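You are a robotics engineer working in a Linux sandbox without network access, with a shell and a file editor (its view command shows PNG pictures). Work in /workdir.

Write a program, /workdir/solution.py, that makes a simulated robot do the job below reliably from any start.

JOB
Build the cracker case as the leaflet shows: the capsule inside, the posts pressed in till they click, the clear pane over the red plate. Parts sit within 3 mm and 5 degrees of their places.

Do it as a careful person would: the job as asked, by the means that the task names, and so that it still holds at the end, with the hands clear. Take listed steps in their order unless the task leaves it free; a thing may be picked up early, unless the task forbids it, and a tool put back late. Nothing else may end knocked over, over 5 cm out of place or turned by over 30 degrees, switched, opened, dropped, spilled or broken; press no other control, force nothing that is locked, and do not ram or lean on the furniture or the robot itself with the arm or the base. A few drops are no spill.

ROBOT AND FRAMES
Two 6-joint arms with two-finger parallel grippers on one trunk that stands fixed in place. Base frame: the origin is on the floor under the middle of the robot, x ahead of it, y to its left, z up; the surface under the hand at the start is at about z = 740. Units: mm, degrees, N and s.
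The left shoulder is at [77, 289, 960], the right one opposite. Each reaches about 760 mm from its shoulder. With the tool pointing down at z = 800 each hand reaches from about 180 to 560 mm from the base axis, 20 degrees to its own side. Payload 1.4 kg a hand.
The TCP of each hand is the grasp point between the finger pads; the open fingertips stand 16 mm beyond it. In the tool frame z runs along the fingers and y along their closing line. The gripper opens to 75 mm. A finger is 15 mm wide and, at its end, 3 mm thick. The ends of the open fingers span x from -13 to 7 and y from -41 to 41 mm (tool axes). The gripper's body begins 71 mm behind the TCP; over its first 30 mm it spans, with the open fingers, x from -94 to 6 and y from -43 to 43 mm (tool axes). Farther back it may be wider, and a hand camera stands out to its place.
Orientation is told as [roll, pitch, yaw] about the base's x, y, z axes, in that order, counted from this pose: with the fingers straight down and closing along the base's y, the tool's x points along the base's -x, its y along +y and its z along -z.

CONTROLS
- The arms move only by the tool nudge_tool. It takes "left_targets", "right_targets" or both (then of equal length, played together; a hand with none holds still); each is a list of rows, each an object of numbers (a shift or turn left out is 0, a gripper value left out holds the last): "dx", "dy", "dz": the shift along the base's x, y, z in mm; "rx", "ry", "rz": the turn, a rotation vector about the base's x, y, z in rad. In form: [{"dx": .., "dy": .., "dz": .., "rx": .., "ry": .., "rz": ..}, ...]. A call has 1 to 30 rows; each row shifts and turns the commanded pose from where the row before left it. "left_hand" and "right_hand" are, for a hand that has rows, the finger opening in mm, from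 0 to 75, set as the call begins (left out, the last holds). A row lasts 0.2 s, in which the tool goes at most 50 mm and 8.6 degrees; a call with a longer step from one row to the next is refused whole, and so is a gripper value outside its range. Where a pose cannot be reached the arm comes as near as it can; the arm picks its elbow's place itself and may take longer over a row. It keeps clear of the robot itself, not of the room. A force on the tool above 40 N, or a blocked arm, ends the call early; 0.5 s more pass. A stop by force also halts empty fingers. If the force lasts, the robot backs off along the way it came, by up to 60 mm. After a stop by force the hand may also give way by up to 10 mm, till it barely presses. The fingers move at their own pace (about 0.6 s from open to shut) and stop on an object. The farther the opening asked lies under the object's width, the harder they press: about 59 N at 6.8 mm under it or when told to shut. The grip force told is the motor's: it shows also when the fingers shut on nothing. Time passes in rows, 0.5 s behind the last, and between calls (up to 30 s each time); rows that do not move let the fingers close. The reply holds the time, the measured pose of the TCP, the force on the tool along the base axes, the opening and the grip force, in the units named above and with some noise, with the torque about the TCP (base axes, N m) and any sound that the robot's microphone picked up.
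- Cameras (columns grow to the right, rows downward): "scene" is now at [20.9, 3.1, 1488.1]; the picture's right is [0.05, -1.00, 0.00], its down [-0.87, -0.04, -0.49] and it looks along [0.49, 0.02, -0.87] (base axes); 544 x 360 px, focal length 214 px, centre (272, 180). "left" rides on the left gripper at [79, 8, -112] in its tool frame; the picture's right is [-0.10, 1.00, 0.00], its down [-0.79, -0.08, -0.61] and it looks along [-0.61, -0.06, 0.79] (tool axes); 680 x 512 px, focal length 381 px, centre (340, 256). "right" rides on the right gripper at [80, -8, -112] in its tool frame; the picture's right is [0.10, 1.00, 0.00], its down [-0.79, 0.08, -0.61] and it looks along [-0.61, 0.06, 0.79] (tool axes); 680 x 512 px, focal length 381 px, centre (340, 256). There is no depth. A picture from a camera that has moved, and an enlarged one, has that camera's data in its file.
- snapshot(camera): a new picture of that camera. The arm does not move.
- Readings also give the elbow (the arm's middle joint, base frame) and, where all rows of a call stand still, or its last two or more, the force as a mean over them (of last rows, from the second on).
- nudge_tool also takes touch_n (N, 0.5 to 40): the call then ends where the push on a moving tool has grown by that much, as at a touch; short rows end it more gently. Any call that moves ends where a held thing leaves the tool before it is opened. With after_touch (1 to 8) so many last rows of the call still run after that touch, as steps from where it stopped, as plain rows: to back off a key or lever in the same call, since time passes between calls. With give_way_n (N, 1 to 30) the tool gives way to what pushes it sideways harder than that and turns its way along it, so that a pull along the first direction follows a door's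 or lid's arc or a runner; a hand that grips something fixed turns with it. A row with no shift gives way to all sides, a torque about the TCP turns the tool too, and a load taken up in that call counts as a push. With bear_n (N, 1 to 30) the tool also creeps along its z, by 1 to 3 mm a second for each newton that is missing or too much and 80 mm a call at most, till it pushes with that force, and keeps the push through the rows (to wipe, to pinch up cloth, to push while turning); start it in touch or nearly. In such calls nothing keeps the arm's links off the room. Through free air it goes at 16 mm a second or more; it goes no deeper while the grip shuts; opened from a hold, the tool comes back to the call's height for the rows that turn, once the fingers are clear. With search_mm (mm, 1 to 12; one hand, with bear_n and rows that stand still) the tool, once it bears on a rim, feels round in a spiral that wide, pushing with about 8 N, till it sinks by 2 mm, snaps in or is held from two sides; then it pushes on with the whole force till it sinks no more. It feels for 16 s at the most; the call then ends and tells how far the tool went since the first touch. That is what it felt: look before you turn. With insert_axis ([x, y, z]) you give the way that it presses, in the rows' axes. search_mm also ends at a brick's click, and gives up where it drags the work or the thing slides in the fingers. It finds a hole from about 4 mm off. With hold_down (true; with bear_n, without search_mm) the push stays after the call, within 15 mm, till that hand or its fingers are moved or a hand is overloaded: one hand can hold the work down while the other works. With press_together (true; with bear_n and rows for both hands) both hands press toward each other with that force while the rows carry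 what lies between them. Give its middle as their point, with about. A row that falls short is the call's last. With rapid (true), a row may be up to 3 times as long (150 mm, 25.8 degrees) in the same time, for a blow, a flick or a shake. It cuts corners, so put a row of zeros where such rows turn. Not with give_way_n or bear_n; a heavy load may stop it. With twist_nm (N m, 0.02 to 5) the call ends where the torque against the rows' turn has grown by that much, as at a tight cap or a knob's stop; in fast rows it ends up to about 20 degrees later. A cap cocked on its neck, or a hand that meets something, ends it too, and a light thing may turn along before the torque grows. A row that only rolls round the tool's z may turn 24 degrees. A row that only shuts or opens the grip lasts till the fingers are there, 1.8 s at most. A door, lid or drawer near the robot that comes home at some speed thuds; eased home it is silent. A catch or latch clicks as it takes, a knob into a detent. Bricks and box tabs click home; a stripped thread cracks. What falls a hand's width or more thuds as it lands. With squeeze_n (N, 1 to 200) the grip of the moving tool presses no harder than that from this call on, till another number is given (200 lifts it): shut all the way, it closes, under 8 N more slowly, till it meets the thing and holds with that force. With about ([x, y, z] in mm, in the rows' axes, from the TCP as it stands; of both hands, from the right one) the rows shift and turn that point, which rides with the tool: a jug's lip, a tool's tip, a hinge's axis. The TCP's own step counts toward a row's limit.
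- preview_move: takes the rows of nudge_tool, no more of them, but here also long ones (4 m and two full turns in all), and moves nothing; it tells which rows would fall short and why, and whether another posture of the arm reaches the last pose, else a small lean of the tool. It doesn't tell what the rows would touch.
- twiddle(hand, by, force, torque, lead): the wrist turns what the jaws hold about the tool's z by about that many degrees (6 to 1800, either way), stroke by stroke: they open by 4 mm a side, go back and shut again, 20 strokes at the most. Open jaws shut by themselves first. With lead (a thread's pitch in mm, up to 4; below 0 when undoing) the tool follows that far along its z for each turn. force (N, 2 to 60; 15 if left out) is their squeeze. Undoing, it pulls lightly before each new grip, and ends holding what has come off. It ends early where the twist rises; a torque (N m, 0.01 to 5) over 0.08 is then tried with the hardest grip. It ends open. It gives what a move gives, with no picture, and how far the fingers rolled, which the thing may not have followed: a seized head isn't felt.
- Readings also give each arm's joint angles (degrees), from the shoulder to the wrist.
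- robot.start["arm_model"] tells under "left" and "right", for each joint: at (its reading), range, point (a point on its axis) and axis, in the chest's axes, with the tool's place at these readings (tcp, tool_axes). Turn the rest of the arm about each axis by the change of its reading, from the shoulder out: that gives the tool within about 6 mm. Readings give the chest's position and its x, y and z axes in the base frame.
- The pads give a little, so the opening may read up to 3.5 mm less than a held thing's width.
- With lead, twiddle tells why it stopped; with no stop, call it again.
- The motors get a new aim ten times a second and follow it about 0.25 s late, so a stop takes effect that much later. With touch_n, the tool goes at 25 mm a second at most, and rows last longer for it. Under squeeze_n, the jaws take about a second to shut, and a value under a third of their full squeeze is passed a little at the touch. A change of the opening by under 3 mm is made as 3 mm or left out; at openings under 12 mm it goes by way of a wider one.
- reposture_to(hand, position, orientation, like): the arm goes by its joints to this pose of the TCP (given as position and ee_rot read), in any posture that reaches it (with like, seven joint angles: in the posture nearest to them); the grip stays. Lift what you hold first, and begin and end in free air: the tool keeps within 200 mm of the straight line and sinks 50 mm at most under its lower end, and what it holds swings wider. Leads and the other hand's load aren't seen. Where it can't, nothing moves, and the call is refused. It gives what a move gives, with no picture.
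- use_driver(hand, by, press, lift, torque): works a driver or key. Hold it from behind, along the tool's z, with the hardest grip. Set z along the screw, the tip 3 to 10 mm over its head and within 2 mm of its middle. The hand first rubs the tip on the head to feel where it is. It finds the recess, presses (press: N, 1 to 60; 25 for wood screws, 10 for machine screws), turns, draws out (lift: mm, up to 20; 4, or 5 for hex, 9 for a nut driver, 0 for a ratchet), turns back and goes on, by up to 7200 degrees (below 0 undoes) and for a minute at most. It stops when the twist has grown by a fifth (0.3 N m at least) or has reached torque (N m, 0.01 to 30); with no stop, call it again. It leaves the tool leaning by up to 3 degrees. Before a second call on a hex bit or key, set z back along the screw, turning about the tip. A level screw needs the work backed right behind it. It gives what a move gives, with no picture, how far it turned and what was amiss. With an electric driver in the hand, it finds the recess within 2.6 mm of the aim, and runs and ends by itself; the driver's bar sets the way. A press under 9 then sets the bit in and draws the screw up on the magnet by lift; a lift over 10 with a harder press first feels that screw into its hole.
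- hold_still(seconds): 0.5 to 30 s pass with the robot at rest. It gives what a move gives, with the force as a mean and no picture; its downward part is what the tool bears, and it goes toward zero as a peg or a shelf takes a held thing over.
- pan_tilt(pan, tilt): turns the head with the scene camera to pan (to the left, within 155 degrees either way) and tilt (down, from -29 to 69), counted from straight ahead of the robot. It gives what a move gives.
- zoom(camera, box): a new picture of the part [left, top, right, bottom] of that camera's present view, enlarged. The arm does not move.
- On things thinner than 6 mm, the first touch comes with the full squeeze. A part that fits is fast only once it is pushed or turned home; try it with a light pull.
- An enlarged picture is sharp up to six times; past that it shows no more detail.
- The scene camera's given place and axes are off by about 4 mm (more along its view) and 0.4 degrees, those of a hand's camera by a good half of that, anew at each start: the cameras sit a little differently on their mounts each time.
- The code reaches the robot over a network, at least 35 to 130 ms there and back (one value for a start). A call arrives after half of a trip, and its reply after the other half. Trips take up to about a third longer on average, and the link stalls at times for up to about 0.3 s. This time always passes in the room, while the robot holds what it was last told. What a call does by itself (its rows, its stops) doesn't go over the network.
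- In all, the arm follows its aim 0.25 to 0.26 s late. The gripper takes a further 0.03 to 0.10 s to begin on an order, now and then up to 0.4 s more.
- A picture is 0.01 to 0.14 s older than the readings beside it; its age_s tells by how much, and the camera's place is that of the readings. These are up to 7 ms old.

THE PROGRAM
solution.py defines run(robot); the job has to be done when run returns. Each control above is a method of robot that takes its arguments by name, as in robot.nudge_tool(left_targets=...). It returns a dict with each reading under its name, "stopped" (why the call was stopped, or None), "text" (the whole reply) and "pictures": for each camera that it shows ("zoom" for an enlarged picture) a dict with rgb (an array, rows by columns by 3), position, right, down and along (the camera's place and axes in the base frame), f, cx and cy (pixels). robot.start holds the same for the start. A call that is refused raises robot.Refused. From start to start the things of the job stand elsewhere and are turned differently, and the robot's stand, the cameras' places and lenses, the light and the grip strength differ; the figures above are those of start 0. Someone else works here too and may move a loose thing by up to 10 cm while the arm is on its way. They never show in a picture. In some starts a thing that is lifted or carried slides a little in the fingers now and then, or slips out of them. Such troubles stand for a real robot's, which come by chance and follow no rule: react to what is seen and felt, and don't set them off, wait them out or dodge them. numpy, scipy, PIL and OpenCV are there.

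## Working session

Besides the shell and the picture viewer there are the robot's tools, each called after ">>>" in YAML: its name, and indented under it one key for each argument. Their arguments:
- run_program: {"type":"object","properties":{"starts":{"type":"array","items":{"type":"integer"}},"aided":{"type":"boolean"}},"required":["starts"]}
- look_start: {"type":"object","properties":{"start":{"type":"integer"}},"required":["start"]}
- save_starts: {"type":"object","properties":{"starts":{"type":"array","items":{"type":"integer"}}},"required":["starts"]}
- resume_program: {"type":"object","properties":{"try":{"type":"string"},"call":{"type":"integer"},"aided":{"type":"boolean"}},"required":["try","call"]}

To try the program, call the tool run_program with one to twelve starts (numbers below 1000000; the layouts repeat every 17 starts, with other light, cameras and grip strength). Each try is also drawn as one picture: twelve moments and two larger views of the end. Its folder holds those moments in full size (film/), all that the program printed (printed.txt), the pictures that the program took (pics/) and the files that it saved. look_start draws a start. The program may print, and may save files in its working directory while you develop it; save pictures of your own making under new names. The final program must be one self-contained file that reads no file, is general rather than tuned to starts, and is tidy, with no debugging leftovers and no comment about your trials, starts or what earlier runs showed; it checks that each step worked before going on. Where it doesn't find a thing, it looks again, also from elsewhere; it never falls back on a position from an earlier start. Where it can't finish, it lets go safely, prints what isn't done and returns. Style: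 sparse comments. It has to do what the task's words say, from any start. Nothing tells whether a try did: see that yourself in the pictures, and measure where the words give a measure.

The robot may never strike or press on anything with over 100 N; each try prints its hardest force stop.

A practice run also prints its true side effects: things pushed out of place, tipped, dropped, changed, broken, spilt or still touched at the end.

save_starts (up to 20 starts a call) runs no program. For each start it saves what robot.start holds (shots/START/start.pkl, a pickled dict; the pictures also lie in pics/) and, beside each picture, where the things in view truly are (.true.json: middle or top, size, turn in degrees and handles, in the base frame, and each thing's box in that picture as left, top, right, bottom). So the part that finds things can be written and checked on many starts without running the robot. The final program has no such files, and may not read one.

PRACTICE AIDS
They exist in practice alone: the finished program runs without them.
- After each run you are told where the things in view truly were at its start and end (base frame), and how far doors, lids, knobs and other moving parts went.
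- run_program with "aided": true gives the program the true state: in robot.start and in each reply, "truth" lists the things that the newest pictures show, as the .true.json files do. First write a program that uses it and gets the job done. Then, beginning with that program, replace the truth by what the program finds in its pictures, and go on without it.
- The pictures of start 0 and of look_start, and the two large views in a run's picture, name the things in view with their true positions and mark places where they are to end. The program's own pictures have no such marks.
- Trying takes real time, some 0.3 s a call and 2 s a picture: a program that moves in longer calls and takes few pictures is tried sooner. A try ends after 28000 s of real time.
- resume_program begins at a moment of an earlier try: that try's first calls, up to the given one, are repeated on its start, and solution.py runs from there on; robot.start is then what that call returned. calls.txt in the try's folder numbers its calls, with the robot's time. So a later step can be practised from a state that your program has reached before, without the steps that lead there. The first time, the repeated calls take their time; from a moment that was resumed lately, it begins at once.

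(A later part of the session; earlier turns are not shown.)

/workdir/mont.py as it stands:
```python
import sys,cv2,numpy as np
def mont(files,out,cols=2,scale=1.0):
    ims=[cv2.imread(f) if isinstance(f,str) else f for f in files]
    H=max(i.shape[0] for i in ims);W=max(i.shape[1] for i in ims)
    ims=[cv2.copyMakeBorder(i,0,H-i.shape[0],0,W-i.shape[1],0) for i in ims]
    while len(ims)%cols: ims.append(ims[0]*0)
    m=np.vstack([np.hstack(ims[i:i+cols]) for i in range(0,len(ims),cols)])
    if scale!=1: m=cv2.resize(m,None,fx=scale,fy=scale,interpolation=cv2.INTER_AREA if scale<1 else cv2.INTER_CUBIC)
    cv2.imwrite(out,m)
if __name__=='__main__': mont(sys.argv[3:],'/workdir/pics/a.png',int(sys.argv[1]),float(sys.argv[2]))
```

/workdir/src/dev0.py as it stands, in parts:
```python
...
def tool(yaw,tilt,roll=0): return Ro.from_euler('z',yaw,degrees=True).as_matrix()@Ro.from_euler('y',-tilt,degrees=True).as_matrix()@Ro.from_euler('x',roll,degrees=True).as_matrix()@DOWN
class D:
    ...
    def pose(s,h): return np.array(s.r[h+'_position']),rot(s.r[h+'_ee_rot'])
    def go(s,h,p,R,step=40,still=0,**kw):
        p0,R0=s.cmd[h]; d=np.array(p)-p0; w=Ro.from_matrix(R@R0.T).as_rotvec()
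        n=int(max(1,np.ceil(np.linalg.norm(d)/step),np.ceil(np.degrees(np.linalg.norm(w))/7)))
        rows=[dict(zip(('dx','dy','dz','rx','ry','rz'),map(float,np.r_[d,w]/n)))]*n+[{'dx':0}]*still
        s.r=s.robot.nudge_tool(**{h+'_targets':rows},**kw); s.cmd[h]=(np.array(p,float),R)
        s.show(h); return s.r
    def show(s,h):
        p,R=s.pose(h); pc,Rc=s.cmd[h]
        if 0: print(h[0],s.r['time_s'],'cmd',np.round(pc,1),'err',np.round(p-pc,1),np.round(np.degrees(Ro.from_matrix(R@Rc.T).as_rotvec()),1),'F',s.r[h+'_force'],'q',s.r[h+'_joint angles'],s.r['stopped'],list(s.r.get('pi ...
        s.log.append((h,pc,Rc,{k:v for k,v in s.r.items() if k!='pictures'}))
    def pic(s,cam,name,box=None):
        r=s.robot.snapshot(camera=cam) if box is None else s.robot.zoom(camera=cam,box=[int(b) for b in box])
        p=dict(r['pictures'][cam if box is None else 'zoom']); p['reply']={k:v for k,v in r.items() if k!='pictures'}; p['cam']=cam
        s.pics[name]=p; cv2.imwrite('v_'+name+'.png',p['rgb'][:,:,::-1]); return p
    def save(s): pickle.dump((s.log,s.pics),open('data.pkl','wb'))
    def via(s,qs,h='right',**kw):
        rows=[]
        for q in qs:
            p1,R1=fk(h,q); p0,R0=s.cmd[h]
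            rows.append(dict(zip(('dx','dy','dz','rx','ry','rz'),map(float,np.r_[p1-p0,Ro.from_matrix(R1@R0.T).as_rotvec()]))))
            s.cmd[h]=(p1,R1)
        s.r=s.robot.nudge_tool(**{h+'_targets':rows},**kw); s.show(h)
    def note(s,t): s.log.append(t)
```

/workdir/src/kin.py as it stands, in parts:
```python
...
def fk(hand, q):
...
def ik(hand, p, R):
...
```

```bash
cd /workdir; cat src/dev0.py src/kin.py > solution.py; cat >> solution.py <<'E'
def run(robot):
    import re
    d=D(robot)
    d.go('right',[330,-200,1020],tool(20,10))
    R=tool(40,30); p=np.array([400,-20,1000.])
    d.go('right',p,R)
    q=ik('right',p,R)
    def pv():
        o=[]
        for row in ({'dx':300,'dy':250},{'dx':400},{'dy':400}):
            t=robot.preview_move(right_targets=[row])['text']; o.append(re.findall(r'short by ([\d.]+)',t))
        d.note(str(o))
    sg=np.array([1,1,0,-1,1,1,1.])
    for amp,n,st in ((3,1,0),(3,16,0)):
        d.note(f'amp {amp} n {n} still {st}')
        for i in range(7):
            d.via([q-amp*sg]*3+[q-amp*sg*(1-(k+1)/n) for k in range(n)]+[q]*st); pv()
    d.note('long wait')
    for i in range(6):
        d.r=robot.hold_still(seconds=20); d.show('right')
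    d.note('cart')
    for i in range(10):
        d.r=robot.nudge_tool(right_targets=[{'dx':-10,'dy':-10,'dz':10},{'dx':0},{'dx':0}]+[{'dx':2,'dy':2,'dz':-2}]*5); d.show('right')
    d.save()
E
```

```text
(no output)
```

>>> run_program:
  starts: [6]

```text
start 6: the program ran to its end; ended at 190 s after 74 calls; force stops 0; side effects: none; picture: runs/006_start6/film.png
truly, at the start (base frame, mm): case plinth middle [435.0, 135.0, 755.0], turned 177.0 degrees; blue pane middle [580.0, -180.0, 814.0], turned -101.0 degrees; blue pane middle [448.0, -154.0, 814.0], turned -101.0 degrees; blue pane middle [536.0, -171.0, 814.0], turned -101.0 degrees; clear pane middle [492.0, -163.0, 814.0], turned -101.0 degrees; drying capsule middle [553.0, -37.0, 756.0], turned -91.0 degrees; top frame middle [382.0, 351.0, 750.0], turned -97.0 degrees; case lid middle [560.0, 411.0, 758.0], turned 174.0 degrees; slotted post middle [325.0, -7.0, 820.0], turned -82.0 degrees; slotted post middle [332.0, -58.0, 820.0], turned -82.0 degrees; slotted post middle [339.0, -110.0, 820.0], turned -82.0 degrees; slotted post middle [346.0, -161.0, 820.0], turned -82.0 degrees; white cracker box left lid wing middle [335.0, -417.0, 741.0], turned to 0.0 degrees (shut 90.0, open 0.0); white cracker box left back ear middle [325.0, -521.0, 741.0], turned to 0.0 degrees (shut 90.0, open 0.0); white cracker box lid middle [445.0, -420.0, 741.0], turned to 0.0 degrees (shut 90.0, open 0.0); white cracker box back wall middle [445.0, -521.0, 741.0], turned to -0.0 degrees (shut 90.0, open 0.0)
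truly, at the end (base frame, mm): case plinth middle [435.0, 135.0, 755.0], turned 177.0 degrees; blue pane middle [580.0, -180.0, 814.0], turned -101.0 degrees; blue pane middle [448.0, -154.0, 814.0], turned -101.0 degrees; blue pane middle [536.0, -171.0, 814.0], turned -101.0 degrees; clear pane middle [492.0, -163.0, 814.0], turned -101.0 degrees; drying capsule middle [553.0, -37.0, 756.0], turned -91.0 degrees; top frame middle [382.0, 351.0, 750.0], turned -97.0 degrees; case lid middle [560.0, 411.0, 758.0], turned 174.0 degrees; slotted post middle [325.0, -7.0, 820.0], turned -82.0 degrees; slotted post middle [332.0, -58.0, 820.0], turned -82.0 degrees; slotted post middle [339.0, -110.0, 820.0], turned -82.0 degrees; slotted post middle [346.0, -161.0, 820.0], turned -82.0 degrees; post holder middle [335.0, -84.0, 751.0], turned -82.0 degrees; pane holder middle [514.0, -167.0, 757.0], turned -101.0 degrees; white cracker box lid flap middle [445.0, -324.0, 741.0], turned to 0.0 degrees (shut 90.0, open 0.0); leaflet middle [790.0, 38.0, 873.0], turned -77.0 degrees
truly, parts that move: white cracker box left lid wing turns from 90 (shut) to 0 (open) degrees: 0 at the start, 0 to 0 on the way, 0 at the end; white cracker box left back ear turns from 90 (shut) to 0 (open) degrees: 0 at the start, 0 to 0 on the way, 0 at the end; white cracker box lid turns from 90 (shut) to 0 (open) degrees: 0 at the start, 0 to 0 on the way, 0 at the end; white cracker box back wall turns from 90 (shut) to 0 (open) degrees: -0 at the start, -0 to -0 on the way, -0 at the end; white cracker box lid flap turns from 90 (shut) to 0 (open) degrees: 0 at the start, 0 to 0 on the way, 0 at the end
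```

```bash
cd /workdir; python3 t.py runs/006_start6 | sed -z 's/\n\[\[/ [[/g'
```

```text
 0.09 -0.95  1.13 -0.69  0.09  0.01 | -1.7 -0.5  1.4 | -2.6 -1.8 -2.2 [['289.0'], ['276.0'], ['260.0']]
-0.01 -1.15  1.43 -0.99 -0.11  0.01 | -1.8 -0.8  1.7 | -1.8 -1.2 -1.7 [['289.0'], ['276.0'], ['261.0']]
 0.09 -1.55  2.03 -1.09  0.09  0.01 | -3.3 -2.6  1.2 | -1.3 -1.3 -0.8 [['288.0'], ['275.0'], ['260.0']]
-0.11 -1.35  1.43 -0.79 -0.01 -0.19 | -1.7 -2.8  2.4 | -3.0 -3.0 -0.9 [['289.0'], ['275.0'], ['260.0']]
-0.21 -0.65  0.53 -0.49 -0.11 -0.29 |  0.9 -1.3  1.9 | -3.4 -3.8 -1.8 [['290.0'], ['276.0'], ['260.0']]
-0.11 -1.35  1.43 -0.69 -0.21 -0.09 | -2.4 -2.4  2.5 | 0.6 0.1 -0.2 [['289.0'], ['276.0'], ['260.0']]
-0.11 -0.95  1.13 -0.99 -0.01 -0.19 | -0.2 -0.8  2.0 | -2.4 -2.4 -1.4 [['290.0'], ['276.0'], ['261.0']]
amp 3 n 16 still 0
-0.11 -0.85  1.03 -0.69 -0.31  0.01 | -1.2 -1.2  1.3 | -2.6 -1.6 -2.2 [['290.0'], ['275.0'], ['260.0']]
-0.01 -0.55  0.83 -0.69 -0.41 -0.09 | -1.5  0.4  0.2 | -2.7 -2.6 -1.4 [['289.0'], ['276.0'], ['260.0']]
-0.11 -0.65  1.13 -0.79 -0.31 -0.09 | -1.0 -0.6 -0.3 | -3.7 -4.0 -2.0 [['289.0'], ['275.0'], ['260.0']]
-0.01 -0.65  1.33 -1.19 -0.21 -0.09 | -0.5 -0.1 -0.7 | -1.9 -1.5 -1.5 [['289.0'], ['275.0'], ['260.0']]
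-0.01 -0.65  1.73 -1.49 -0.41 -0.09 | -1.4  0.6 -2.9 | -1.8 -1.7 -0.1 [['288.0'], ['274.0'], ['259.0']]
-0.01 -0.75  1.53 -1.29 -0.31  0.01 | -1.3  0.4 -1.3 | -0.2 -0.2 -0.4 [['288.0'], ['274.0'], ['259.0']]
 0.39 -0.65  1.53 -1.19 -0.01  0.01 | -2.8  1.5 -2.8 | -1.9 -2.4 -1.4 [['287.0'], ['273.0'], ['257.0']]
long wait
 0.49 -0.55  1.33 -1.19 -0.01  0.01 | -2.4  2.2 -2.2 | -1.6 -1.0 -0.7
 0.49 -0.45  1.23 -1.19 -0.01  0.01 | -2.2  2.7 -2.0 | -0.8 -0.2 -0.2
 0.49 -0.45  1.13 -1.19  0.09  0.01 | -2.2  3.0 -1.8 | -0.8 -1.1 -0.1
 0.49 -0.35  1.03 -1.09  0.09  0.01 | -2.1  3.1 -1.8 | 0.1 0.2 0.2
 0.49 -0.35  1.03 -1.09  0.09  0.01 | -2.1  3.2 -2.0 | -0.4 -0.5 -0.2
 0.49 -0.25  1.03 -1.09  0.09  0.01 | -2.0  3.2 -2.1 | 0.3 -0.2 -0.2
cart
 0.49 -0.55  1.53 -0.29  0.09  0.11 | -5.8 -0.4 -4.4 | -2.4 -1.4 -0.8
 0.59 -0.45  1.43 -0.39  0.09  0.21 | -5.8  0.4 -4.5 | -2.8 -2.0 -0.7
 0.39 -0.55  1.63 -0.39  0.09  0.11 | -5.4 -1.0 -4.6 | -2.5 -2.7 -1.5
 0.49 -0.55  1.43 -0.19  0.09  0.11 | -5.5 -0.3 -3.7 | -1.8 -1.5 -1.4
 0.49 -0.45  1.13 -0.19  0.09  0.11 | -5.1  0.2 -3.2 | -2.7 -1.9 -1.4
 0.49 -0.55  1.33 -0.19  0.09  0.11 | -5.5 -0.7 -4.0 | -1.8 -1.7 -0.9
 0.39 -0.45  1.43 -0.39  0.09  0.11 | -4.8 -0.9 -4.7 | -2.0 -1.6 -0.6
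 0.39 -0.55  1.53 -0.29  0.09  0.11 | -5.6 -0.7 -4.5 | -2.4 -1.2 -1.9
 0.39 -0.45  1.13 -0.09  0.09  0.11 | -4.9 -0.2 -3.2 | -3.1 -2.3 -0.8
 0.49 -0.25  1.53 -0.59  0.09  0.21 | -4.6  0.5 -6.1 | -2.5 -1.2 -1.0
```

```bash
cd /workdir; python3 - <<'E'
import re
s=open('src/dev0.py').read()
s=s.replace("""        rows=[dict(zip(('dx','dy','dz','rx','ry','rz'),map(float,np.r_[d,w]/n)))]*n+[{'dx':0}]*still
        s.r=s.robot.nudge_tool(**{h+'_targets':rows},**kw); s.cmd[h]=(np.array(p,float),R)
""","""        rows=[s.row(h,p0+d*(k+1)/n,Ro.from_rotvec(w*(k+1)/n).as_matrix()@R0) for k in range(n)]+[{'dx':0}]*still
        s.r=s.robot.nudge_tool(**{h+'_targets':rows},**kw)
""")
s=s.replace("""            p1,R1=fk(h,q); p0,R0=s.cmd[h]
            rows.append(dict(zip(('dx','dy','dz','rx','ry','rz'),map(float,np.r_[p1-p0,Ro.from_matrix(R1@R0.T).as_rotvec()]))))
            s.cmd[h]=(p1,R1)
""","""            rows.append(s.row(h,*fk(h,q)))
""")
s+='''    def row(s,h,p1,R1):
        p0,R0=s.cmd[h]; a=np.round(p1-p0,1); w=np.round(Ro.from_matrix(R1@R0.T).as_rotvec(),3)
        s.cmd[h]=(p0+a,Ro.from_rotvec(w).as_matrix()@R0)
        return dict(zip(('dx','dy','dz','rx','ry','rz'),map(float,np.r_[a,w])))
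    def jgo(s,h,p,R,**kw):
        q0=ik(h,*s.cmd[h]); q1=ik(h,np.array(p,float),R); n=int(max(2,np.ceil(np.abs(q1-q0).max()/3.5)))
        qs=[q0+(q1-q0)*(k+1)/n for k in range(n)]
        for i in range(0,n,30): s.via(qs[i:i+30],h,**kw)
        print(h,np.round(q1),np.round(s.pose(h)[0]-p,1),s.r['stopped'])
    def at(s,cam,name,P,size):
        p=s.robot.snapshot(camera=cam)['pictures'][cam] if cam!='scene' else s.robot.start['pictures']['scene']
        q=np.array([p['right'],p['down'],p['along']])@(np.array(P)-p['position']); u=q[:2]/q[2]*p['f']+[p['cx'],p['cy']]
        r=size/q[2]*p['f']/2; a=p['cx']/p['cy']
        return s.pic(cam,name,[max(0,u[0]-r*a),max(0,u[1]-r),min(2*p['cx'],u[0]+r*a),min(2*p['cy'],u[1]+r)])
'''
open('src/dev0.py','w').write(s)
E
cat src/dev0.py src/kin.py > solution.py; cat >> solution.py <<'E'
def run(robot):
    d=D(robot)
    d.jgo('left',[324,380,1000],tool(0,0))
    d.jgo('right',[330,-200,1020],tool(20,10))
    y=np.array([-0.648,0,0.762]); y/=np.linalg.norm(y); z=np.array([0,1.,0]); R=np.c_[np.cross(y,z),y,z]
    d.jgo('right',[350,100,1100],R)
    d.at('scene','side',[380,0,1120],260)
    d.at('scene','side2',[360,60,1110],110)
    x=-y; R=np.c_[x,np.cross(z,x),z]
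    print(ik('right',np.array([350,100,1100.]),R))
    d.jgo('right',[350,100,1100],R)
    d.at('scene','top',[350,0,1100],260)
    d.go('right',*d.cmd['right'],right_hand=20,still=4)
    d.at('scene','top2',[350,40,1100],150)
    d.pic('right','f20')
    d.go('right',*d.cmd['right'],right_hand=0,still=4)
    d.pic('right','f0')
    d.at('scene','top3',[350,40,1100],150)
    d.jgo('right',[330,-200,1020],tool(20,10),right_hand=75)
    d.jgo('right',[340,-80,950],tool(8,0))
    d.pic('right','posts'); d.at('right','posts_z',[332,-58,892],70)
    d.jgo('left',[420,135,900],tool(-20,0))
    d.pic('left','pl'); d.at('left','pl_z1',[370,68,764],60); d.at('left','pl_z2',[435,135,764],90)
    d.jgo('left',[400,351,900],tool(0,0))
    d.pic('left','fr')
    d.jgo('left',[510,411,860],tool(10,10))
    d.pic('left','lid')
    d.jgo('left',[324,380,1000],tool(0,0))
    d.at('scene','s_pl',[435,135,764],200); d.at('scene','s_lid',[560,411,750],200)
    d.save()
E
```

```text
(no output)
```

>>> run_program:
  starts: [6]

```text
start 6: the program ran to its end; ended at 44 s after 33 calls; force stops 0; side effects: none; picture: runs/007_start6/film.png
truly, at the start (base frame, mm): case plinth middle [435.0, 135.0, 755.0], turned 177.0 degrees; blue pane middle [580.0, -180.0, 814.0], turned -101.0 degrees; blue pane middle [448.0, -154.0, 814.0], turned -101.0 degrees; blue pane middle [536.0, -171.0, 814.0], turned -101.0 degrees; clear pane middle [492.0, -163.0, 814.0], turned -101.0 degrees; drying capsule middle [553.0, -37.0, 756.0], turned -91.0 degrees; top frame middle [382.0, 351.0, 750.0], turned -97.0 degrees; case lid middle [560.0, 411.0, 758.0], turned 174.0 degrees; slotted post middle [325.0, -7.0, 820.0], turned -82.0 degrees; slotted post middle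 [332.0, -58.0, 820.0], turned -82.0 degrees; slotted post middle [339.0, -110.0, 820.0], turned -82.0 degrees; slotted post middle [346.0, -161.0, 820.0], turned -82.0 degrees; white cracker box left lid wing middle [335.0, -417.0, 741.0], turned to 0.0 degrees (shut 90.0, open 0.0); white cracker box left back ear middle [325.0, -521.0, 741.0], turned to 0.0 degrees (shut 90.0, open 0.0); white cracker box lid middle [445.0, -420.0, 741.0], turned to 0.0 degrees (shut 90.0, open 0.0); white cracker box back wall middle [445.0, -521.0, 741.0], turned to -0.0 degrees (shut 90.0, open 0.0)
truly, at the end (base frame, mm): case plinth middle [435.0, 135.0, 755.0], turned 177.0 degrees; blue pane middle [580.0, -180.0, 814.0], turned -101.0 degrees; blue pane middle [448.0, -154.0, 814.0], turned -101.0 degrees; blue pane middle [536.0, -171.0, 814.0], turned -101.0 degrees; clear pane middle [492.0, -163.0, 814.0], turned -101.0 degrees; drying capsule middle [553.0, -37.0, 756.0], turned -91.0 degrees; top frame middle [382.0, 351.0, 750.0], turned -97.0 degrees; case lid middle [560.0, 411.0, 758.0], turned 174.0 degrees; slotted post middle [325.0, -7.0, 820.0], turned -82.0 degrees; slotted post middle [332.0, -58.0, 820.0], turned -82.0 degrees; slotted post middle [339.0, -110.0, 820.0], turned -82.0 degrees; slotted post middle [346.0, -161.0, 820.0], turned -82.0 degrees; post holder middle [335.0, -84.0, 751.0], turned -82.0 degrees; pane holder middle [514.0, -167.0, 757.0], turned -101.0 degrees; white cracker box lid flap middle [445.0, -324.0, 741.0], turned to 0.0 degrees (shut 90.0, open 0.0); white cracker box left lid wing middle [335.0, -417.0, 741.0], turned to 0.0 degrees (shut 90.0, open 0.0)
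truly, parts that move: white cracker box left lid wing turns from 90 (shut) to 0 (open) degrees: 0 at the start, 0 to 0 on the way, 0 at the end; white cracker box left back ear turns from 90 (shut) to 0 (open) degrees: 0 at the start, 0 to 0 on the way, 0 at the end; white cracker box lid turns from 90 (shut) to 0 (open) degrees: 0 at the start, 0 to 0 on the way, 0 at the end; white cracker box back wall turns from 90 (shut) to 0 (open) degrees: -0 at the start, -0 to -0 on the way, -0 at the end; white cracker box lid flap turns from 90 (shut) to 0 (open) degrees: 0 at the start, 0 to 0 on the way, 0 at the end
left [-15.  10.   0.  89.  81.  90. -15.] [-1.6 -2.4 -2.4] None
right [20.  4.  0. 90. 76. 90.  0.] [-1.5  0.6 -4.5] None
right [ 36.  15.   0. 109. -34.  36.  50.] [ 2.9 -1.7  5.1] None
[ 41.78730494   4.5486272    0.         120.03099451 -34.5796217
  41.78730494 -40.37762976]
right [ 42.   5.   0. 120. -35.  42. -40.] [ 2.3  0.  -3.8] None
right [20.  4.  0. 90. 76. 90.  0.] [-0.7  3.1 -4.8] None
right [35. 28.  0. 77. 75. 90. 27.] [-3.1 -3.5  1.6] None
left [24. 40.  0. 69. 71. 90.  4.] [-3.6  2.2  5.3] None
left [-8. 27.  0. 89. 64. 90. -8.] [-0.2 -2.2 -2.8] None
left [-14.  48.   0.  64.  59.  89.  -4.] [-1.4 -0.7  2.3] None
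left [-15.  10.   0.  89.  81.  90. -15.] [ 6.8  0.8 -2.1] None
```

```bash
cd /workdir; python3 mont.py 3 1 runs/007_start6/v_{side,side2,top,top2,top3,s_lid}.png; cp pics/a.png pics/b.png;  python3 mont.py 2 1 runs/007_start6/v_{posts,posts_z,pl,pl_z1,f20,lid}.png
```

```text
(no output)
```

View /workdir/pics/b.png

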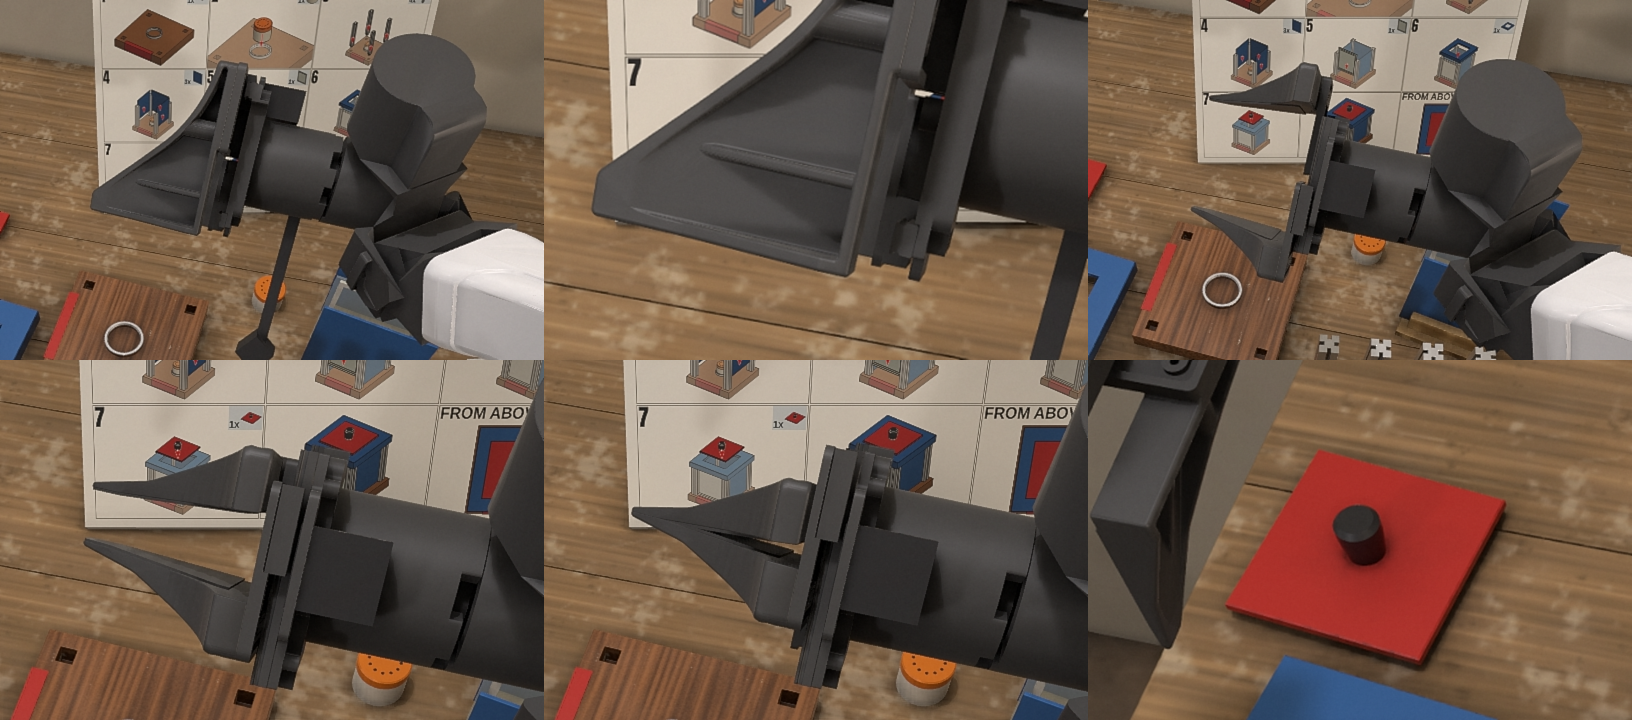

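View /workdir/pics/a.png

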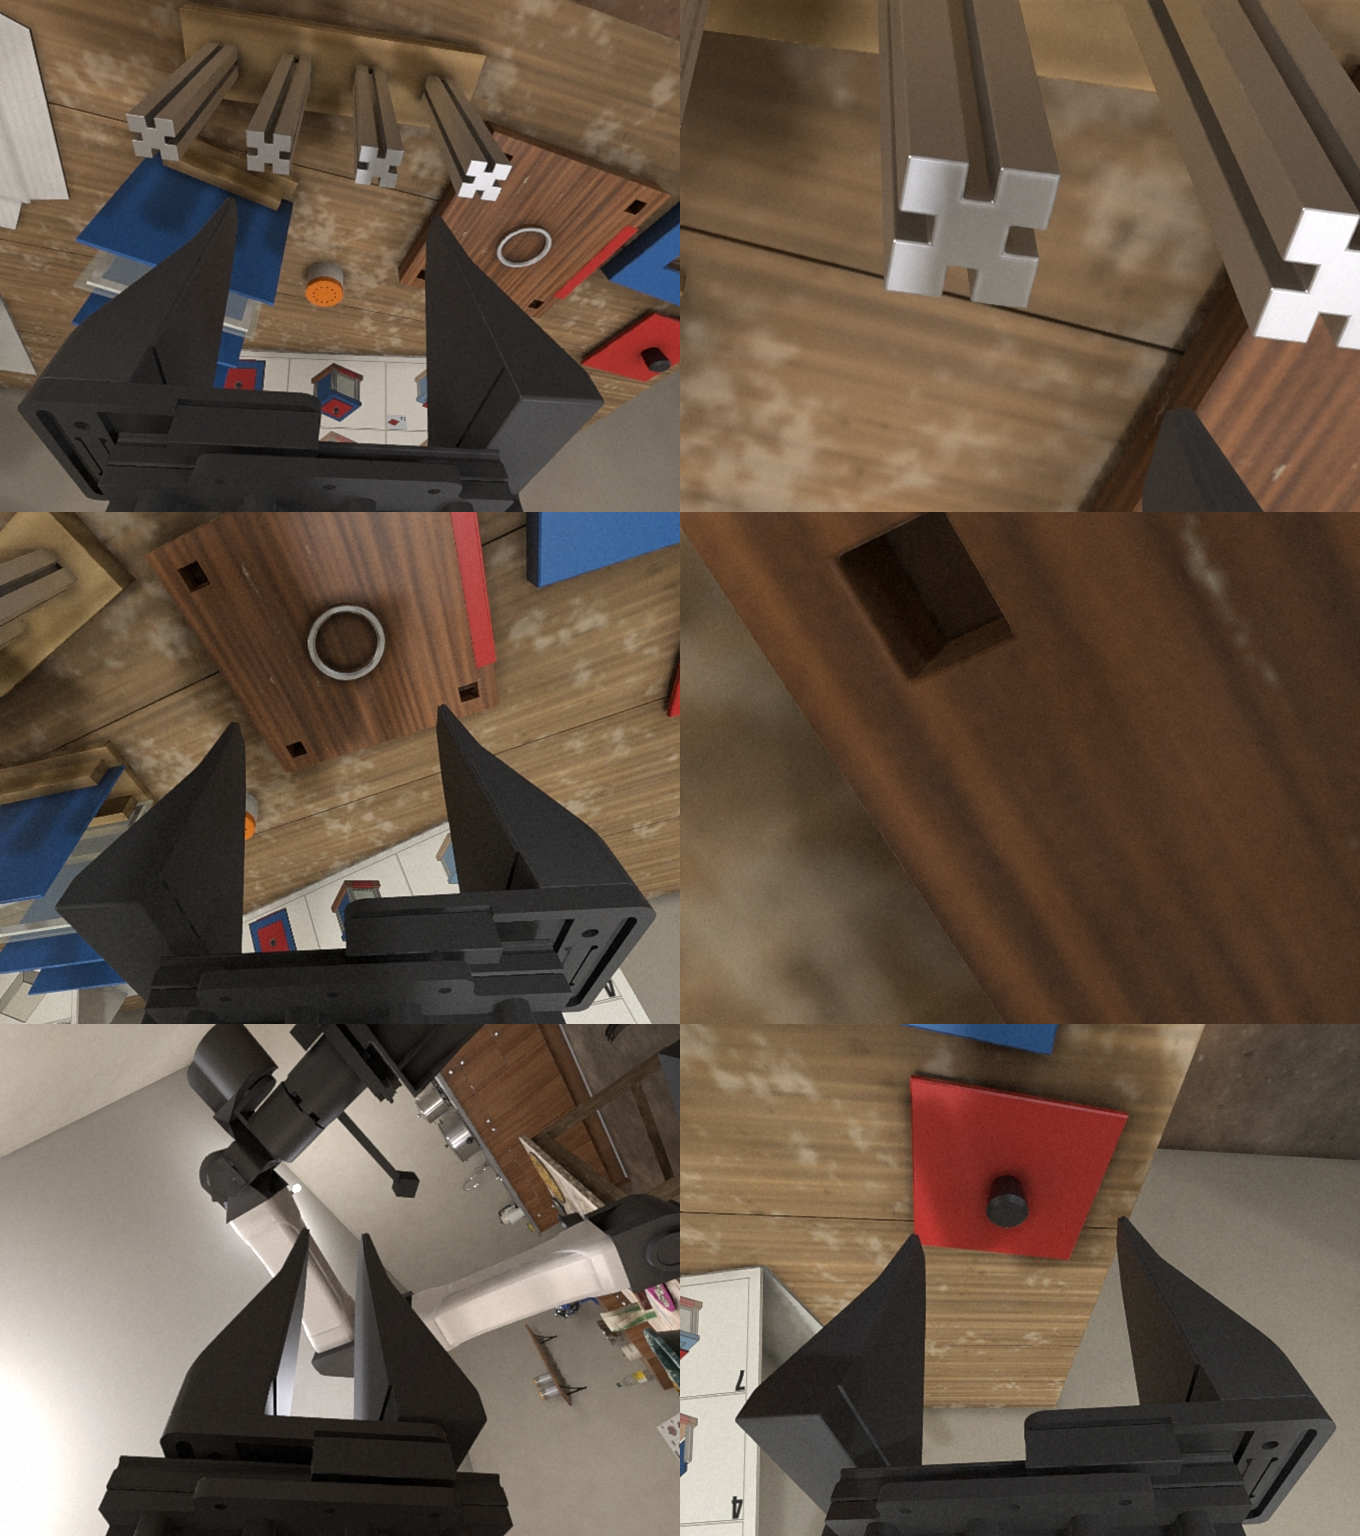

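```bash
cd /workdir; cat src/dev0.py src/kin.py > t.py; cat >> t.py <<'E'
import json
LO=np.array([-148,-88,0,22,-86,5,-115]);HI=np.array([148,118,0,170,86,175,115])
def ok(h,p,R,zs):
    for z in zs:
        q=ik(h,np.array([p[0],p[1],z]),R)
        if (q<LO).any() or (q>HI).any(): return False
    return True
def rng(l):
    return '-' if not l else f'{min(l)}..{max(l)}'
TH=range(-40,81,5)
for s in range(17):
    T=[t for t in json.load(open(f'shots/{s}/pics/000_scene.true.json'))['things'] if 'size' in t]
    g=lambda n:[t for t in T if n in t['name']]
    pl=g('plinth')[0]; c=np.array(pl['centre'][:2]); y=pl['yaw']
    e=lambda a:np.array([np.cos(np.radians(a)),np.sin(np.radians(a))])
    print(s,c,y%90)
    o=' post pick R:'
    for t in g('slotted'): o+=' '+rng([th for th in TH if any(ok('right',t['centre'],tool(t['yaw']+90*k,th),[872,900]) for k in range(4))])
    o+='  place R/L:'
    for k in range(4):
        p=c+99*e(y+45+90*k)
        o+=' '+'/'.join(rng([th for th in TH if any(ok(h,p,tool(y+90*j,th),[872,900]) for j in range(4))]) for h in('right','left'))
    print(o)
    o=' pane pick R/L:'
    for t in sorted(g(' pane'),key=lambda t:t['centre'][0]):
        o+=' '+'/'.join(rng([th for th in TH if any(ok(h,t['centre'][:2]+u*e(t['yaw']+180*k),tool(t['yaw']+180*k,th),[862,895]) for k in range(2) for u in (-25,0,25))]) for h in('right','left'))
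    o+='  place R/L:'
    for k in range(4):
        p=c+70*e(y+90*k)
        o+=' '+'/'.join(rng([th for th in TH if any(ok(h,p+u*e(y+90*k+90+180*j),tool(y+90*k+90+180*j,th),[876,1012]) for j in range(2) for u in (-25,0,25))]) for h in('right','left'))
    print(o)
E
python3 t.py
```

```text
0 [524. -29.] 64.0
 post pick R: -40..80 -40..80 -40..65 -40..55  place R/L: -40..80/-40..80 20..80/50..80 50..80/40..80 -40..80/-20..80
 pane pick R/L: -40..60/55..80 -40..60/65..80 -40..50/80..80 -/-  place R/L: 25..80/- -40..80/40..80 45..80/- 75..80/35..80
1 [480.  73.] 33.0
 post pick R: -40..80 -40..80 -40..65 -40..50  place R/L: -40..80/-40..80 -25..80/-40..80 40..80/-40..80 45..80/0..80
 pane pick R/L: -40..80/30..80 -40..80/40..80 -40..80/50..80 -40..80/65..80  place R/L: 35..80/-40..80 -/15..80 30..80/65..80 -/30..80
2 [429.  35.] 7.0
 post pick R: -40..80 -40..80 -40..70 -40..60  place R/L: 40..80/-40..80 10..80/-20..80 -40..80/-40..80 -40..80/30..80
 pane pick R/L: -40..75/80..80 -40..80/- -40..75/- -/-  place R/L: -40..80/-40..80 35..80/10..80 20..80/10..80 15..80/30..80
3 [534. -98.] 1.0
 post pick R: -40..60 -40..60 -40..60 -40..65  place R/L: 40..80/50..80 -40..80/20..80 -40..80/50..80 25..80/-
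 pane pick R/L: -40..80/- -40..80/- -40..80/- 60..80/-  place R/L: -/- 35..80/45..80 -40..80/45..80 20..80/75..80
4 [ 446. -100.] 82.0
 post pick R: -40..55 -40..50 -40..55 -40..70  place R/L: -40..80/60..80 20..80/-40..80 -5..80/0..80 -40..80/30..80
 pane pick R/L: -40..80/75..80 -40..80/- -40..80/- 65..70/-  place R/L: 10..80/55..80 -40..80/70..80 25..80/25..80 -40..80/30..80
5 [459.  31.] 29.0
 post pick R: -40..70 -40..55 -40..55 -40..60  place R/L: 35..80/0..80 -40..80/-40..80 -40..80/-40..80 30..80/-40..80
 pane pick R/L: -40..80/50..80 -40..80/70..80 -40..80/- -40..80/-  place R/L: -/30..80 30..80/-40..80 -40..-35/15..80 25..80/65..80
6 [435. 135.] 87.0
 post pick R: -15..80 -40..80 -40..80 -40..70  place R/L: 5..80/-40..80 35..80/-40..80 65..80/-40..80 35..80/-40..65
 pane pick R/L: -40..80/45..80 -40..80/60..80 -40..80/80..80 -40..80/-  place R/L: 30..80/-40..80 35..80/15..80 60..80/-40..80 75..80/5..80
7 [ 456. -104.] 9.0
 post pick R: -40..65 -40..50 -40..50 -40..55  place R/L: -40..80/-40..80 -40..75/35..80 -40..80/60..80 -40..80/30..80
 pane pick R/L: -40..60/50..80 -40..60/60..80 -40..60/65..80 -40..60/80..80  place R/L: 15..80/35..80 -40..80/30..80 10..80/80..80 -/55..80
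8 [457. -28.] 86.0
 post pick R: -40..80 -40..65 -40..60 -40..60  place R/L: -40..80/15..80 -40..80/45..80 35..80/-40..80 5..80/-40..80
 pane pick R/L: -40..60/70..80 -40..50/80..80 -/- -/-  place R/L: 15..80/20..80 15..80/40..80 -40..80/65..80 35..80/20..80
9 [512. -98.] 11.0
 post pick R: -40..60 -40..55 -40..55 -40..60  place R/L: 25..80/75..80 30..80/45..80 -40..80/15..80 -40..80/45..80
 pane pick R/L: -40..75/- -40..75/- -40..75/- -40..70/-  place R/L: 20..80/- -/65..80 25..80/45..80 -40..75/40..80
10 [ 548. -128.] 84.0
 post pick R: -40..65 -40..65 -40..70 -40..80  place R/L: 40..80/55..80 10..80/-40..80 -40..80/55..80 25..80/-
 pane pick R/L: -40..80/- -40..80/- -40..80/- -40..80/-  place R/L: 80..80/- 35..80/50..80 -40..80/60..80 20..80/75..80
11 [351.  48.] 14.0
 post pick R: -40..80 -40..75 -40..60 -40..50  place R/L: -40..80/-40..80 -40..80/5..80 30..80/-15..80 0..80/-40..80
 pane pick R/L: -40..80/45..80 -40..80/60..80 -40..80/80..80 -40..80/-  place R/L: -40..80/5..80 10..80/-40..80 -40..80/15..80 25..80/-40..80
12 [544. -53.] 83.0
 post pick R: -40..60 -40..60 -40..65 -40..75  place R/L: 25..80/-40..80 -40..80/35..80 -40..80/65..80 50..80/45..80
 pane pick R/L: -40..60/80..80 -40..65/- -40..50/- -/-  place R/L: 50..80/35..80 30..80/-40..80 25..80/55..80 75..80/-
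13 [449.  88.] 5.0
 post pick R: -40..80 -40..80 -40..80 -40..75  place R/L: -40..80/25..80 55..80/-40..80 25..80/-40..80 0..80/-5..80
 pane pick R/L: -40..80/50..80 -40..80/70..80 -40..80/- 65..80/-  place R/L: 25..80/25..80 65..80/-40..80 55..80/10..80 25..80/-40..80
14 [475. -39.] 1.0
 post pick R: -40..75 -40..60 -40..60 -40..60  place R/L: -40..80/55..80 35..80/-40..80 5..80/-5..80 -40..80/25..80
 pane pick R/L: -40..65/60..80 -40..65/70..80 -40..50/80..80 -/-  place R/L: 15..80/50..80 65..80/60..80 30..80/25..80 -40..80/25..80
15 [479. -37.] 64.0
 post pick R: -40..75 -40..60 -40..50 -40..45  place R/L: -40..80/-40..80 -40..80/-40..80 10..80/40..80 40..80/35..80
 pane pick R/L: -40..80/55..80 -40..80/70..80 -40..80/- -40..80/-  place R/L: 65..80/25..80 15..80/-40..75 -40..80/35..80 35..80/-
16 [452.  83.] 13.0
 post pick R: -40..80 -40..80 -40..80 -40..65  place R/L: 25..80/-40..80 -40..80/-40..80 30..80/25..80 50..80/-40..80
 pane pick R/L: -40..80/20..80 -40..80/30..80 -40..80/40..80 -40..80/50..80  place R/L: 45..80/10..80 -40..80/10..80 25..80/30..80 80..80/-40..80
```

```bash
cd /workdir; cat src/dev0.py src/kin.py > solution.py; cat >> solution.py <<'E'
def run(robot):
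    d=D(robot)
    def st(h,t=''):
        print(t,d.r[h+'_position'],d.r[h+'_ee_rot'],np.round(d.cmd[h][0],1),d.r[h+'_force'],d.r[h+'_ft_torque'],d.r[h+'_gripper_width'],d.r['stopped'],[l for l in d.r['text'].split('\n') if 'sound' in l or 'heard' in l])
    h='left'
    d.jgo(h,[435,135,850],tool(-20,0))
    d.go(h,[435,135,795],tool(-20,0))
    d.go(h,[435,135,765],tool(-20,0),touch_n=5,step=3); st(h,'touch')
    p=d.pose(h)[0]
    d.r=robot.nudge_tool(left_targets=[{'dx':0}]); st(h,'zero')
    d.r=robot.nudge_tool(left_targets=[{'dz':3}]); st(h,'up3')
    d.r=robot.nudge_tool(left_targets=[{'dx':0}]*4,left_hand=0); st(h,'grip')
    d.pic('left','g')
    for i in range(4):
        d.r=robot.nudge_tool(left_targets=[{'dx':4}]*5); st(h,'drag')
    for i in range(4):
        d.r=robot.nudge_tool(left_targets=[{'rz':-0.035}]*5); st(h,'turn')
    d.r=robot.nudge_tool(left_targets=[{'dx':0}]*4,left_hand=75); st(h,'open')
    d.r=robot.nudge_tool(left_targets=[{'dz':40}]*4+[{'dx':-30,'dy':40}]*5); st(h,'up')
    h='right'
    d.jgo(h,[448,-154,940],tool(79,0),right_hand=35)
    d.go(h,[448,-154,860],tool(79,0),step=10); st(h,'down')
    d.r=robot.nudge_tool(right_targets=[{'dx':0}]*6,right_hand=0); st(h,'grip')
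    d.pic('right','g2'); d.pic('scene','s0')
    for i in range(3):
        d.r=robot.nudge_tool(right_targets=[{'dx':-2,'dy':0.4}]*5); st(h,'drag')
    d.pic('scene','s1')
    d.r=robot.nudge_tool(right_targets=[{'dx':0}]*4,right_hand=35); st(h,'open')
    d.r=robot.nudge_tool(right_targets=[{'dz':20}]*4); st(h,'up')
    d.save()
E
```

```text
(no output)
```

>>> run_program:
  starts: [6]

```text
start 6: the program ran to its end; ended at 41 s after 28 calls; force stops 0; side effects: none; picture: runs/008_start6/film.png
truly, at the start (base frame, mm): case plinth middle [435.0, 135.0, 755.0], turned 177.0 degrees; blue pane middle [580.0, -180.0, 814.0], turned -101.0 degrees; blue pane middle [448.0, -154.0, 814.0], turned -101.0 degrees; blue pane middle [536.0, -171.0, 814.0], turned -101.0 degrees; clear pane middle [492.0, -163.0, 814.0], turned -101.0 degrees; drying capsule middle [553.0, -37.0, 756.0], turned -91.0 degrees; top frame middle [382.0, 351.0, 750.0], turned -97.0 degrees; case lid middle [560.0, 411.0, 758.0], turned 174.0 degrees; slotted post middle [325.0, -7.0, 820.0], turned -82.0 degrees; slotted post middle [332.0, -58.0, 820.0], turned -82.0 degrees; slotted post middle [339.0, -110.0, 820.0], turned -82.0 degrees; slotted post middle [346.0, -161.0, 820.0], turned -82.0 degrees; white cracker box left lid wing middle [335.0, -417.0, 741.0], turned to 0.0 degrees (shut 90.0, open 0.0); white cracker box left back ear middle [325.0, -521.0, 741.0], turned to 0.0 degrees (shut 90.0, open 0.0); white cracker box lid middle [445.0, -420.0, 741.0], turned to 0.0 degrees (shut 90.0, open 0.0); white cracker box back wall middle [445.0, -521.0, 741.0], turned to -0.0 degrees (shut 90.0, open 0.0)
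truly, at the end (base frame, mm): case plinth middle [515.0, 128.0, 755.0], turned 139.0 degrees; blue pane middle [576.0, -176.0, 814.0], turned -99.0 degrees; blue pane middle [442.0, -153.0, 814.0], turned -99.0 degrees; blue pane middle [532.0, -168.0, 814.0], turned -99.0 degrees; clear pane middle [488.0, -161.0, 814.0], turned -99.0 degrees; drying capsule middle [553.0, -37.0, 756.0], turned -91.0 degrees; top frame middle [382.0, 351.0, 750.0], turned -97.0 degrees; case lid middle [560.0, 411.0, 758.0], turned 174.0 degrees; slotted post middle [325.0, -7.0, 820.0], turned -82.0 degrees; slotted post middle [332.0, -58.0, 820.0], turned -82.0 degrees; slotted post middle [339.0, -110.0, 820.0], turned -82.0 degrees; slotted post middle [346.0, -161.0, 820.0], turned -82.0 degrees; pane holder middle [510.0, -164.0, 757.0], turned -99.0 degrees; post holder middle [335.0, -84.0, 751.0], turned -82.0 degrees; white cracker box lid flap middle [445.0, -324.0, 741.0], turned to 0.0 degrees (shut 90.0, open 0.0); leaflet middle [790.0, 38.0, 873.0], turned -77.0 degrees
truly, parts that move: white cracker box left lid wing turns from 90 (shut) to 0 (open) degrees: 0 at the start, 0 to 0 on the way, 0 at the end; white cracker box left back ear turns from 90 (shut) to 0 (open) degrees: 0 at the start, 0 to 0 on the way, 0 at the end; white cracker box lid turns from 90 (shut) to 0 (open) degrees: 0 at the start, 0 to 0 on the way, 0 at the end; white cracker box back wall turns from 90 (shut) to 0 (open) degrees: -0 at the start, -0 to -0 on the way, -0 at the end; white cracker box lid flap turns from 90 (shut) to 0 (open) degrees: 0 at the start, 0 to 0 on the way, 0 at the end
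stopped in row 10 (left hand): the force on the tool changed by as much as was asked; the commanded pose now lies on the row's line, as far along as the tool got []
zero [435.1, 135.4, 781.3] [-0.1, -0.2, -19.8] [435. 135. 765.] [-0.2, 1.2, 0.7] [-0.01, 0.01, 0.05] 75.1 None []
up3 [434.2, 135.8, 781.3] [0.0, 0.0, -19.8] [435. 135. 765.] [-0.7, 0.6, 0.2] [-0.02, 0.0, -0.01] 75.1 None []
grip [433.9, 136.0, 781.3] [-0.1, 0.1, -19.7] [435. 135. 765.] [-2.6, 0.7, -0.7] [-0.13, -0.04, 0.0] 48.1 None []
drag [443.1, 135.2, 781.9] [0.0, 2.2, -20.0] [435. 135. 765.] [-6.8, 1.6, 0.9] [0.01, -0.06, 0.0] 48.1 None []
drag [464.0, 134.8, 782.1] [-0.2, 2.1, -19.9] [435. 135. 765.] [-5.5, 1.2, -0.5] [0.02, 0.1, 0.03] 48.1 None []
drag [483.8, 134.4, 782.2] [-0.2, 2.2, -20.0] [435. 135. 765.] [-5.6, 1.7, 0.7] [-0.02, 0.0, 0.01] 48.1 None []
drag [502.6, 135.4, 776.0] [-0.3, 3.3, -20.0] [435. 135. 765.] [-3.8, 0.9, 0.8] [-0.03, 0.25, 0.0] 48.1 None []
turn [514.4, 133.5, 782.5] [-0.8, 0.0, -28.3] [435. 135. 765.] [1.9, -1.1, 0.1] [-0.01, 0.21, 0.27] 48.1 None []
turn [515.1, 132.7, 782.1] [-1.1, -0.3, -37.5] [435. 135. 765.] [1.2, -0.3, -0.2] [-0.15, 0.19, 0.26] 48.1 None []
turn [516.3, 131.1, 781.8] [-1.2, -1.0, -47.3] [435. 135. 765.] [4.1, -1.3, 0.7] [-0.17, 0.08, 0.41] 48.1 None []
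turn [514.6, 130.9, 781.4] [-1.3, -1.4, -57.9] [435. 135. 765.] [1.3, 0.1, -0.2] [-0.18, 0.17, 0.33] 48.1 None []
open [515.2, 134.7, 783.1] [-0.2, -0.2, -59.3] [435. 135. 765.] [0.0, 0.0, -0.2] [-0.02, 0.02, 0.07] 75.1 None []
up [510.2, 137.1, 844.4] [-1.2, 1.1, -59.6] [435. 135. 765.] [3.8, -2.1, -1.4] [0.01, 0.04, 0.02] 75.1 None []
right [ 26.  39.   0.  61.  80.  90. -53.] [ 2.  -1.6  1.6] None
down [449.8, -153.7, 865.5] [-0.4, -0.5, 78.8] [ 448. -154.  860.] [0.2, 0.7, 1.7] [0.0, 0.04, 0.0] 35.1 None []
grip [446.8, -153.9, 863.9] [0.2, -0.4, 78.5] [ 448. -154.  860.] [-0.9, -1.2, 1.9] [0.16, 0.16, 0.01] 2.2 None []
drag [443.8, -153.3, 864.1] [-0.8, -0.5, 78.7] [ 448. -154.  860.] [3.6, -0.3, 1.9] [0.06, 0.27, -0.1] 2.2 None []
drag [439.6, -152.3, 863.8] [-2.1, -0.5, 79.0] [ 448. -154.  860.] [2.2, -0.8, 2.6] [0.1, 0.16, 0.03] 2.2 None []
drag [434.5, -151.1, 864.0] [-3.0, -0.5, 79.0] [ 448. -154.  860.] [5.3, -0.2, 3.0] [0.03, 0.13, 0.02] 2.2 None []
open [425.0, -149.1, 861.3] [-1.1, -0.3, 79.4] [ 448. -154.  860.] [2.5, 0.8, 0.9] [0.0, -0.05, 0.01] 35.1 None []
up [419.0, -151.1, 932.2] [0.6, 1.0, 79.2] [ 448. -154.  860.] [-1.8, -2.2, -2.0] [-0.05, -0.05, 0.03] 35.1 None []
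```

```bash
cd /workdir; head -12 runs/008_start6/printed.txt
```

```text
left [23. 45.  0. 71. 64. 90.  3.] [-2.1  2.8  2.3] None
touch [435.6, 135.1, 781.1] [-0.2, -0.4, -19.6] [435. 135. 765.] [-1.4, 1.9, 0.3] [0.02, -0.01, 0.0] 75.1 stopped in row 10 (left hand): the force on the tool changed by as much as was asked; the commanded pose now lies on the row's line, as far along as the tool got []
zero [435.1, 135.4, 781.3] [-0.1, -0.2, -19.8] [435. 135. 765.] [-0.2, 1.2, 0.7] [-0.01, 0.01, 0.05] 75.1 None []
up3 [434.2, 135.8, 781.3] [0.0, 0.0, -19.8] [435. 135. 765.] [-0.7, 0.6, 0.2] [-0.02, 0.0, -0.01] 75.1 None []
grip [433.9, 136.0, 781.3] [-0.1, 0.1, -19.7] [435. 135. 765.] [-2.6, 0.7, -0.7] [-0.13, -0.04, 0.0] 48.1 None []
drag [443.1, 135.2, 781.9] [0.0, 2.2, -20.0] [435. 135. 765.] [-6.8, 1.6, 0.9] [0.01, -0.06, 0.0] 48.1 None []
drag [464.0, 134.8, 782.1] [-0.2, 2.1, -19.9] [435. 135. 765.] [-5.5, 1.2, -0.5] [0.02, 0.1, 0.03] 48.1 None []
drag [483.8, 134.4, 782.2] [-0.2, 2.2, -20.0] [435. 135. 765.] [-5.6, 1.7, 0.7] [-0.02, 0.0, 0.01] 48.1 None []
drag [502.6, 135.4, 776.0] [-0.3, 3.3, -20.0] [435. 135. 765.] [-3.8, 0.9, 0.8] [-0.03, 0.25, 0.0] 48.1 None []
turn [514.4, 133.5, 782.5] [-0.8, 0.0, -28.3] [435. 135. 765.] [1.9, -1.1, 0.1] [-0.01, 0.21, 0.27] 48.1 None []
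turn [515.1, 132.7, 782.1] [-1.1, -0.3, -37.5] [435. 135. 765.] [1.2, -0.3, -0.2] [-0.15, 0.19, 0.26] 48.1 None []
turn [516.3, 131.1, 781.8] [-1.2, -1.0, -47.3] [435. 135. 765.] [4.1, -1.3, 0.7] [-0.17, 0.08, 0.41] 48.1 None []
```

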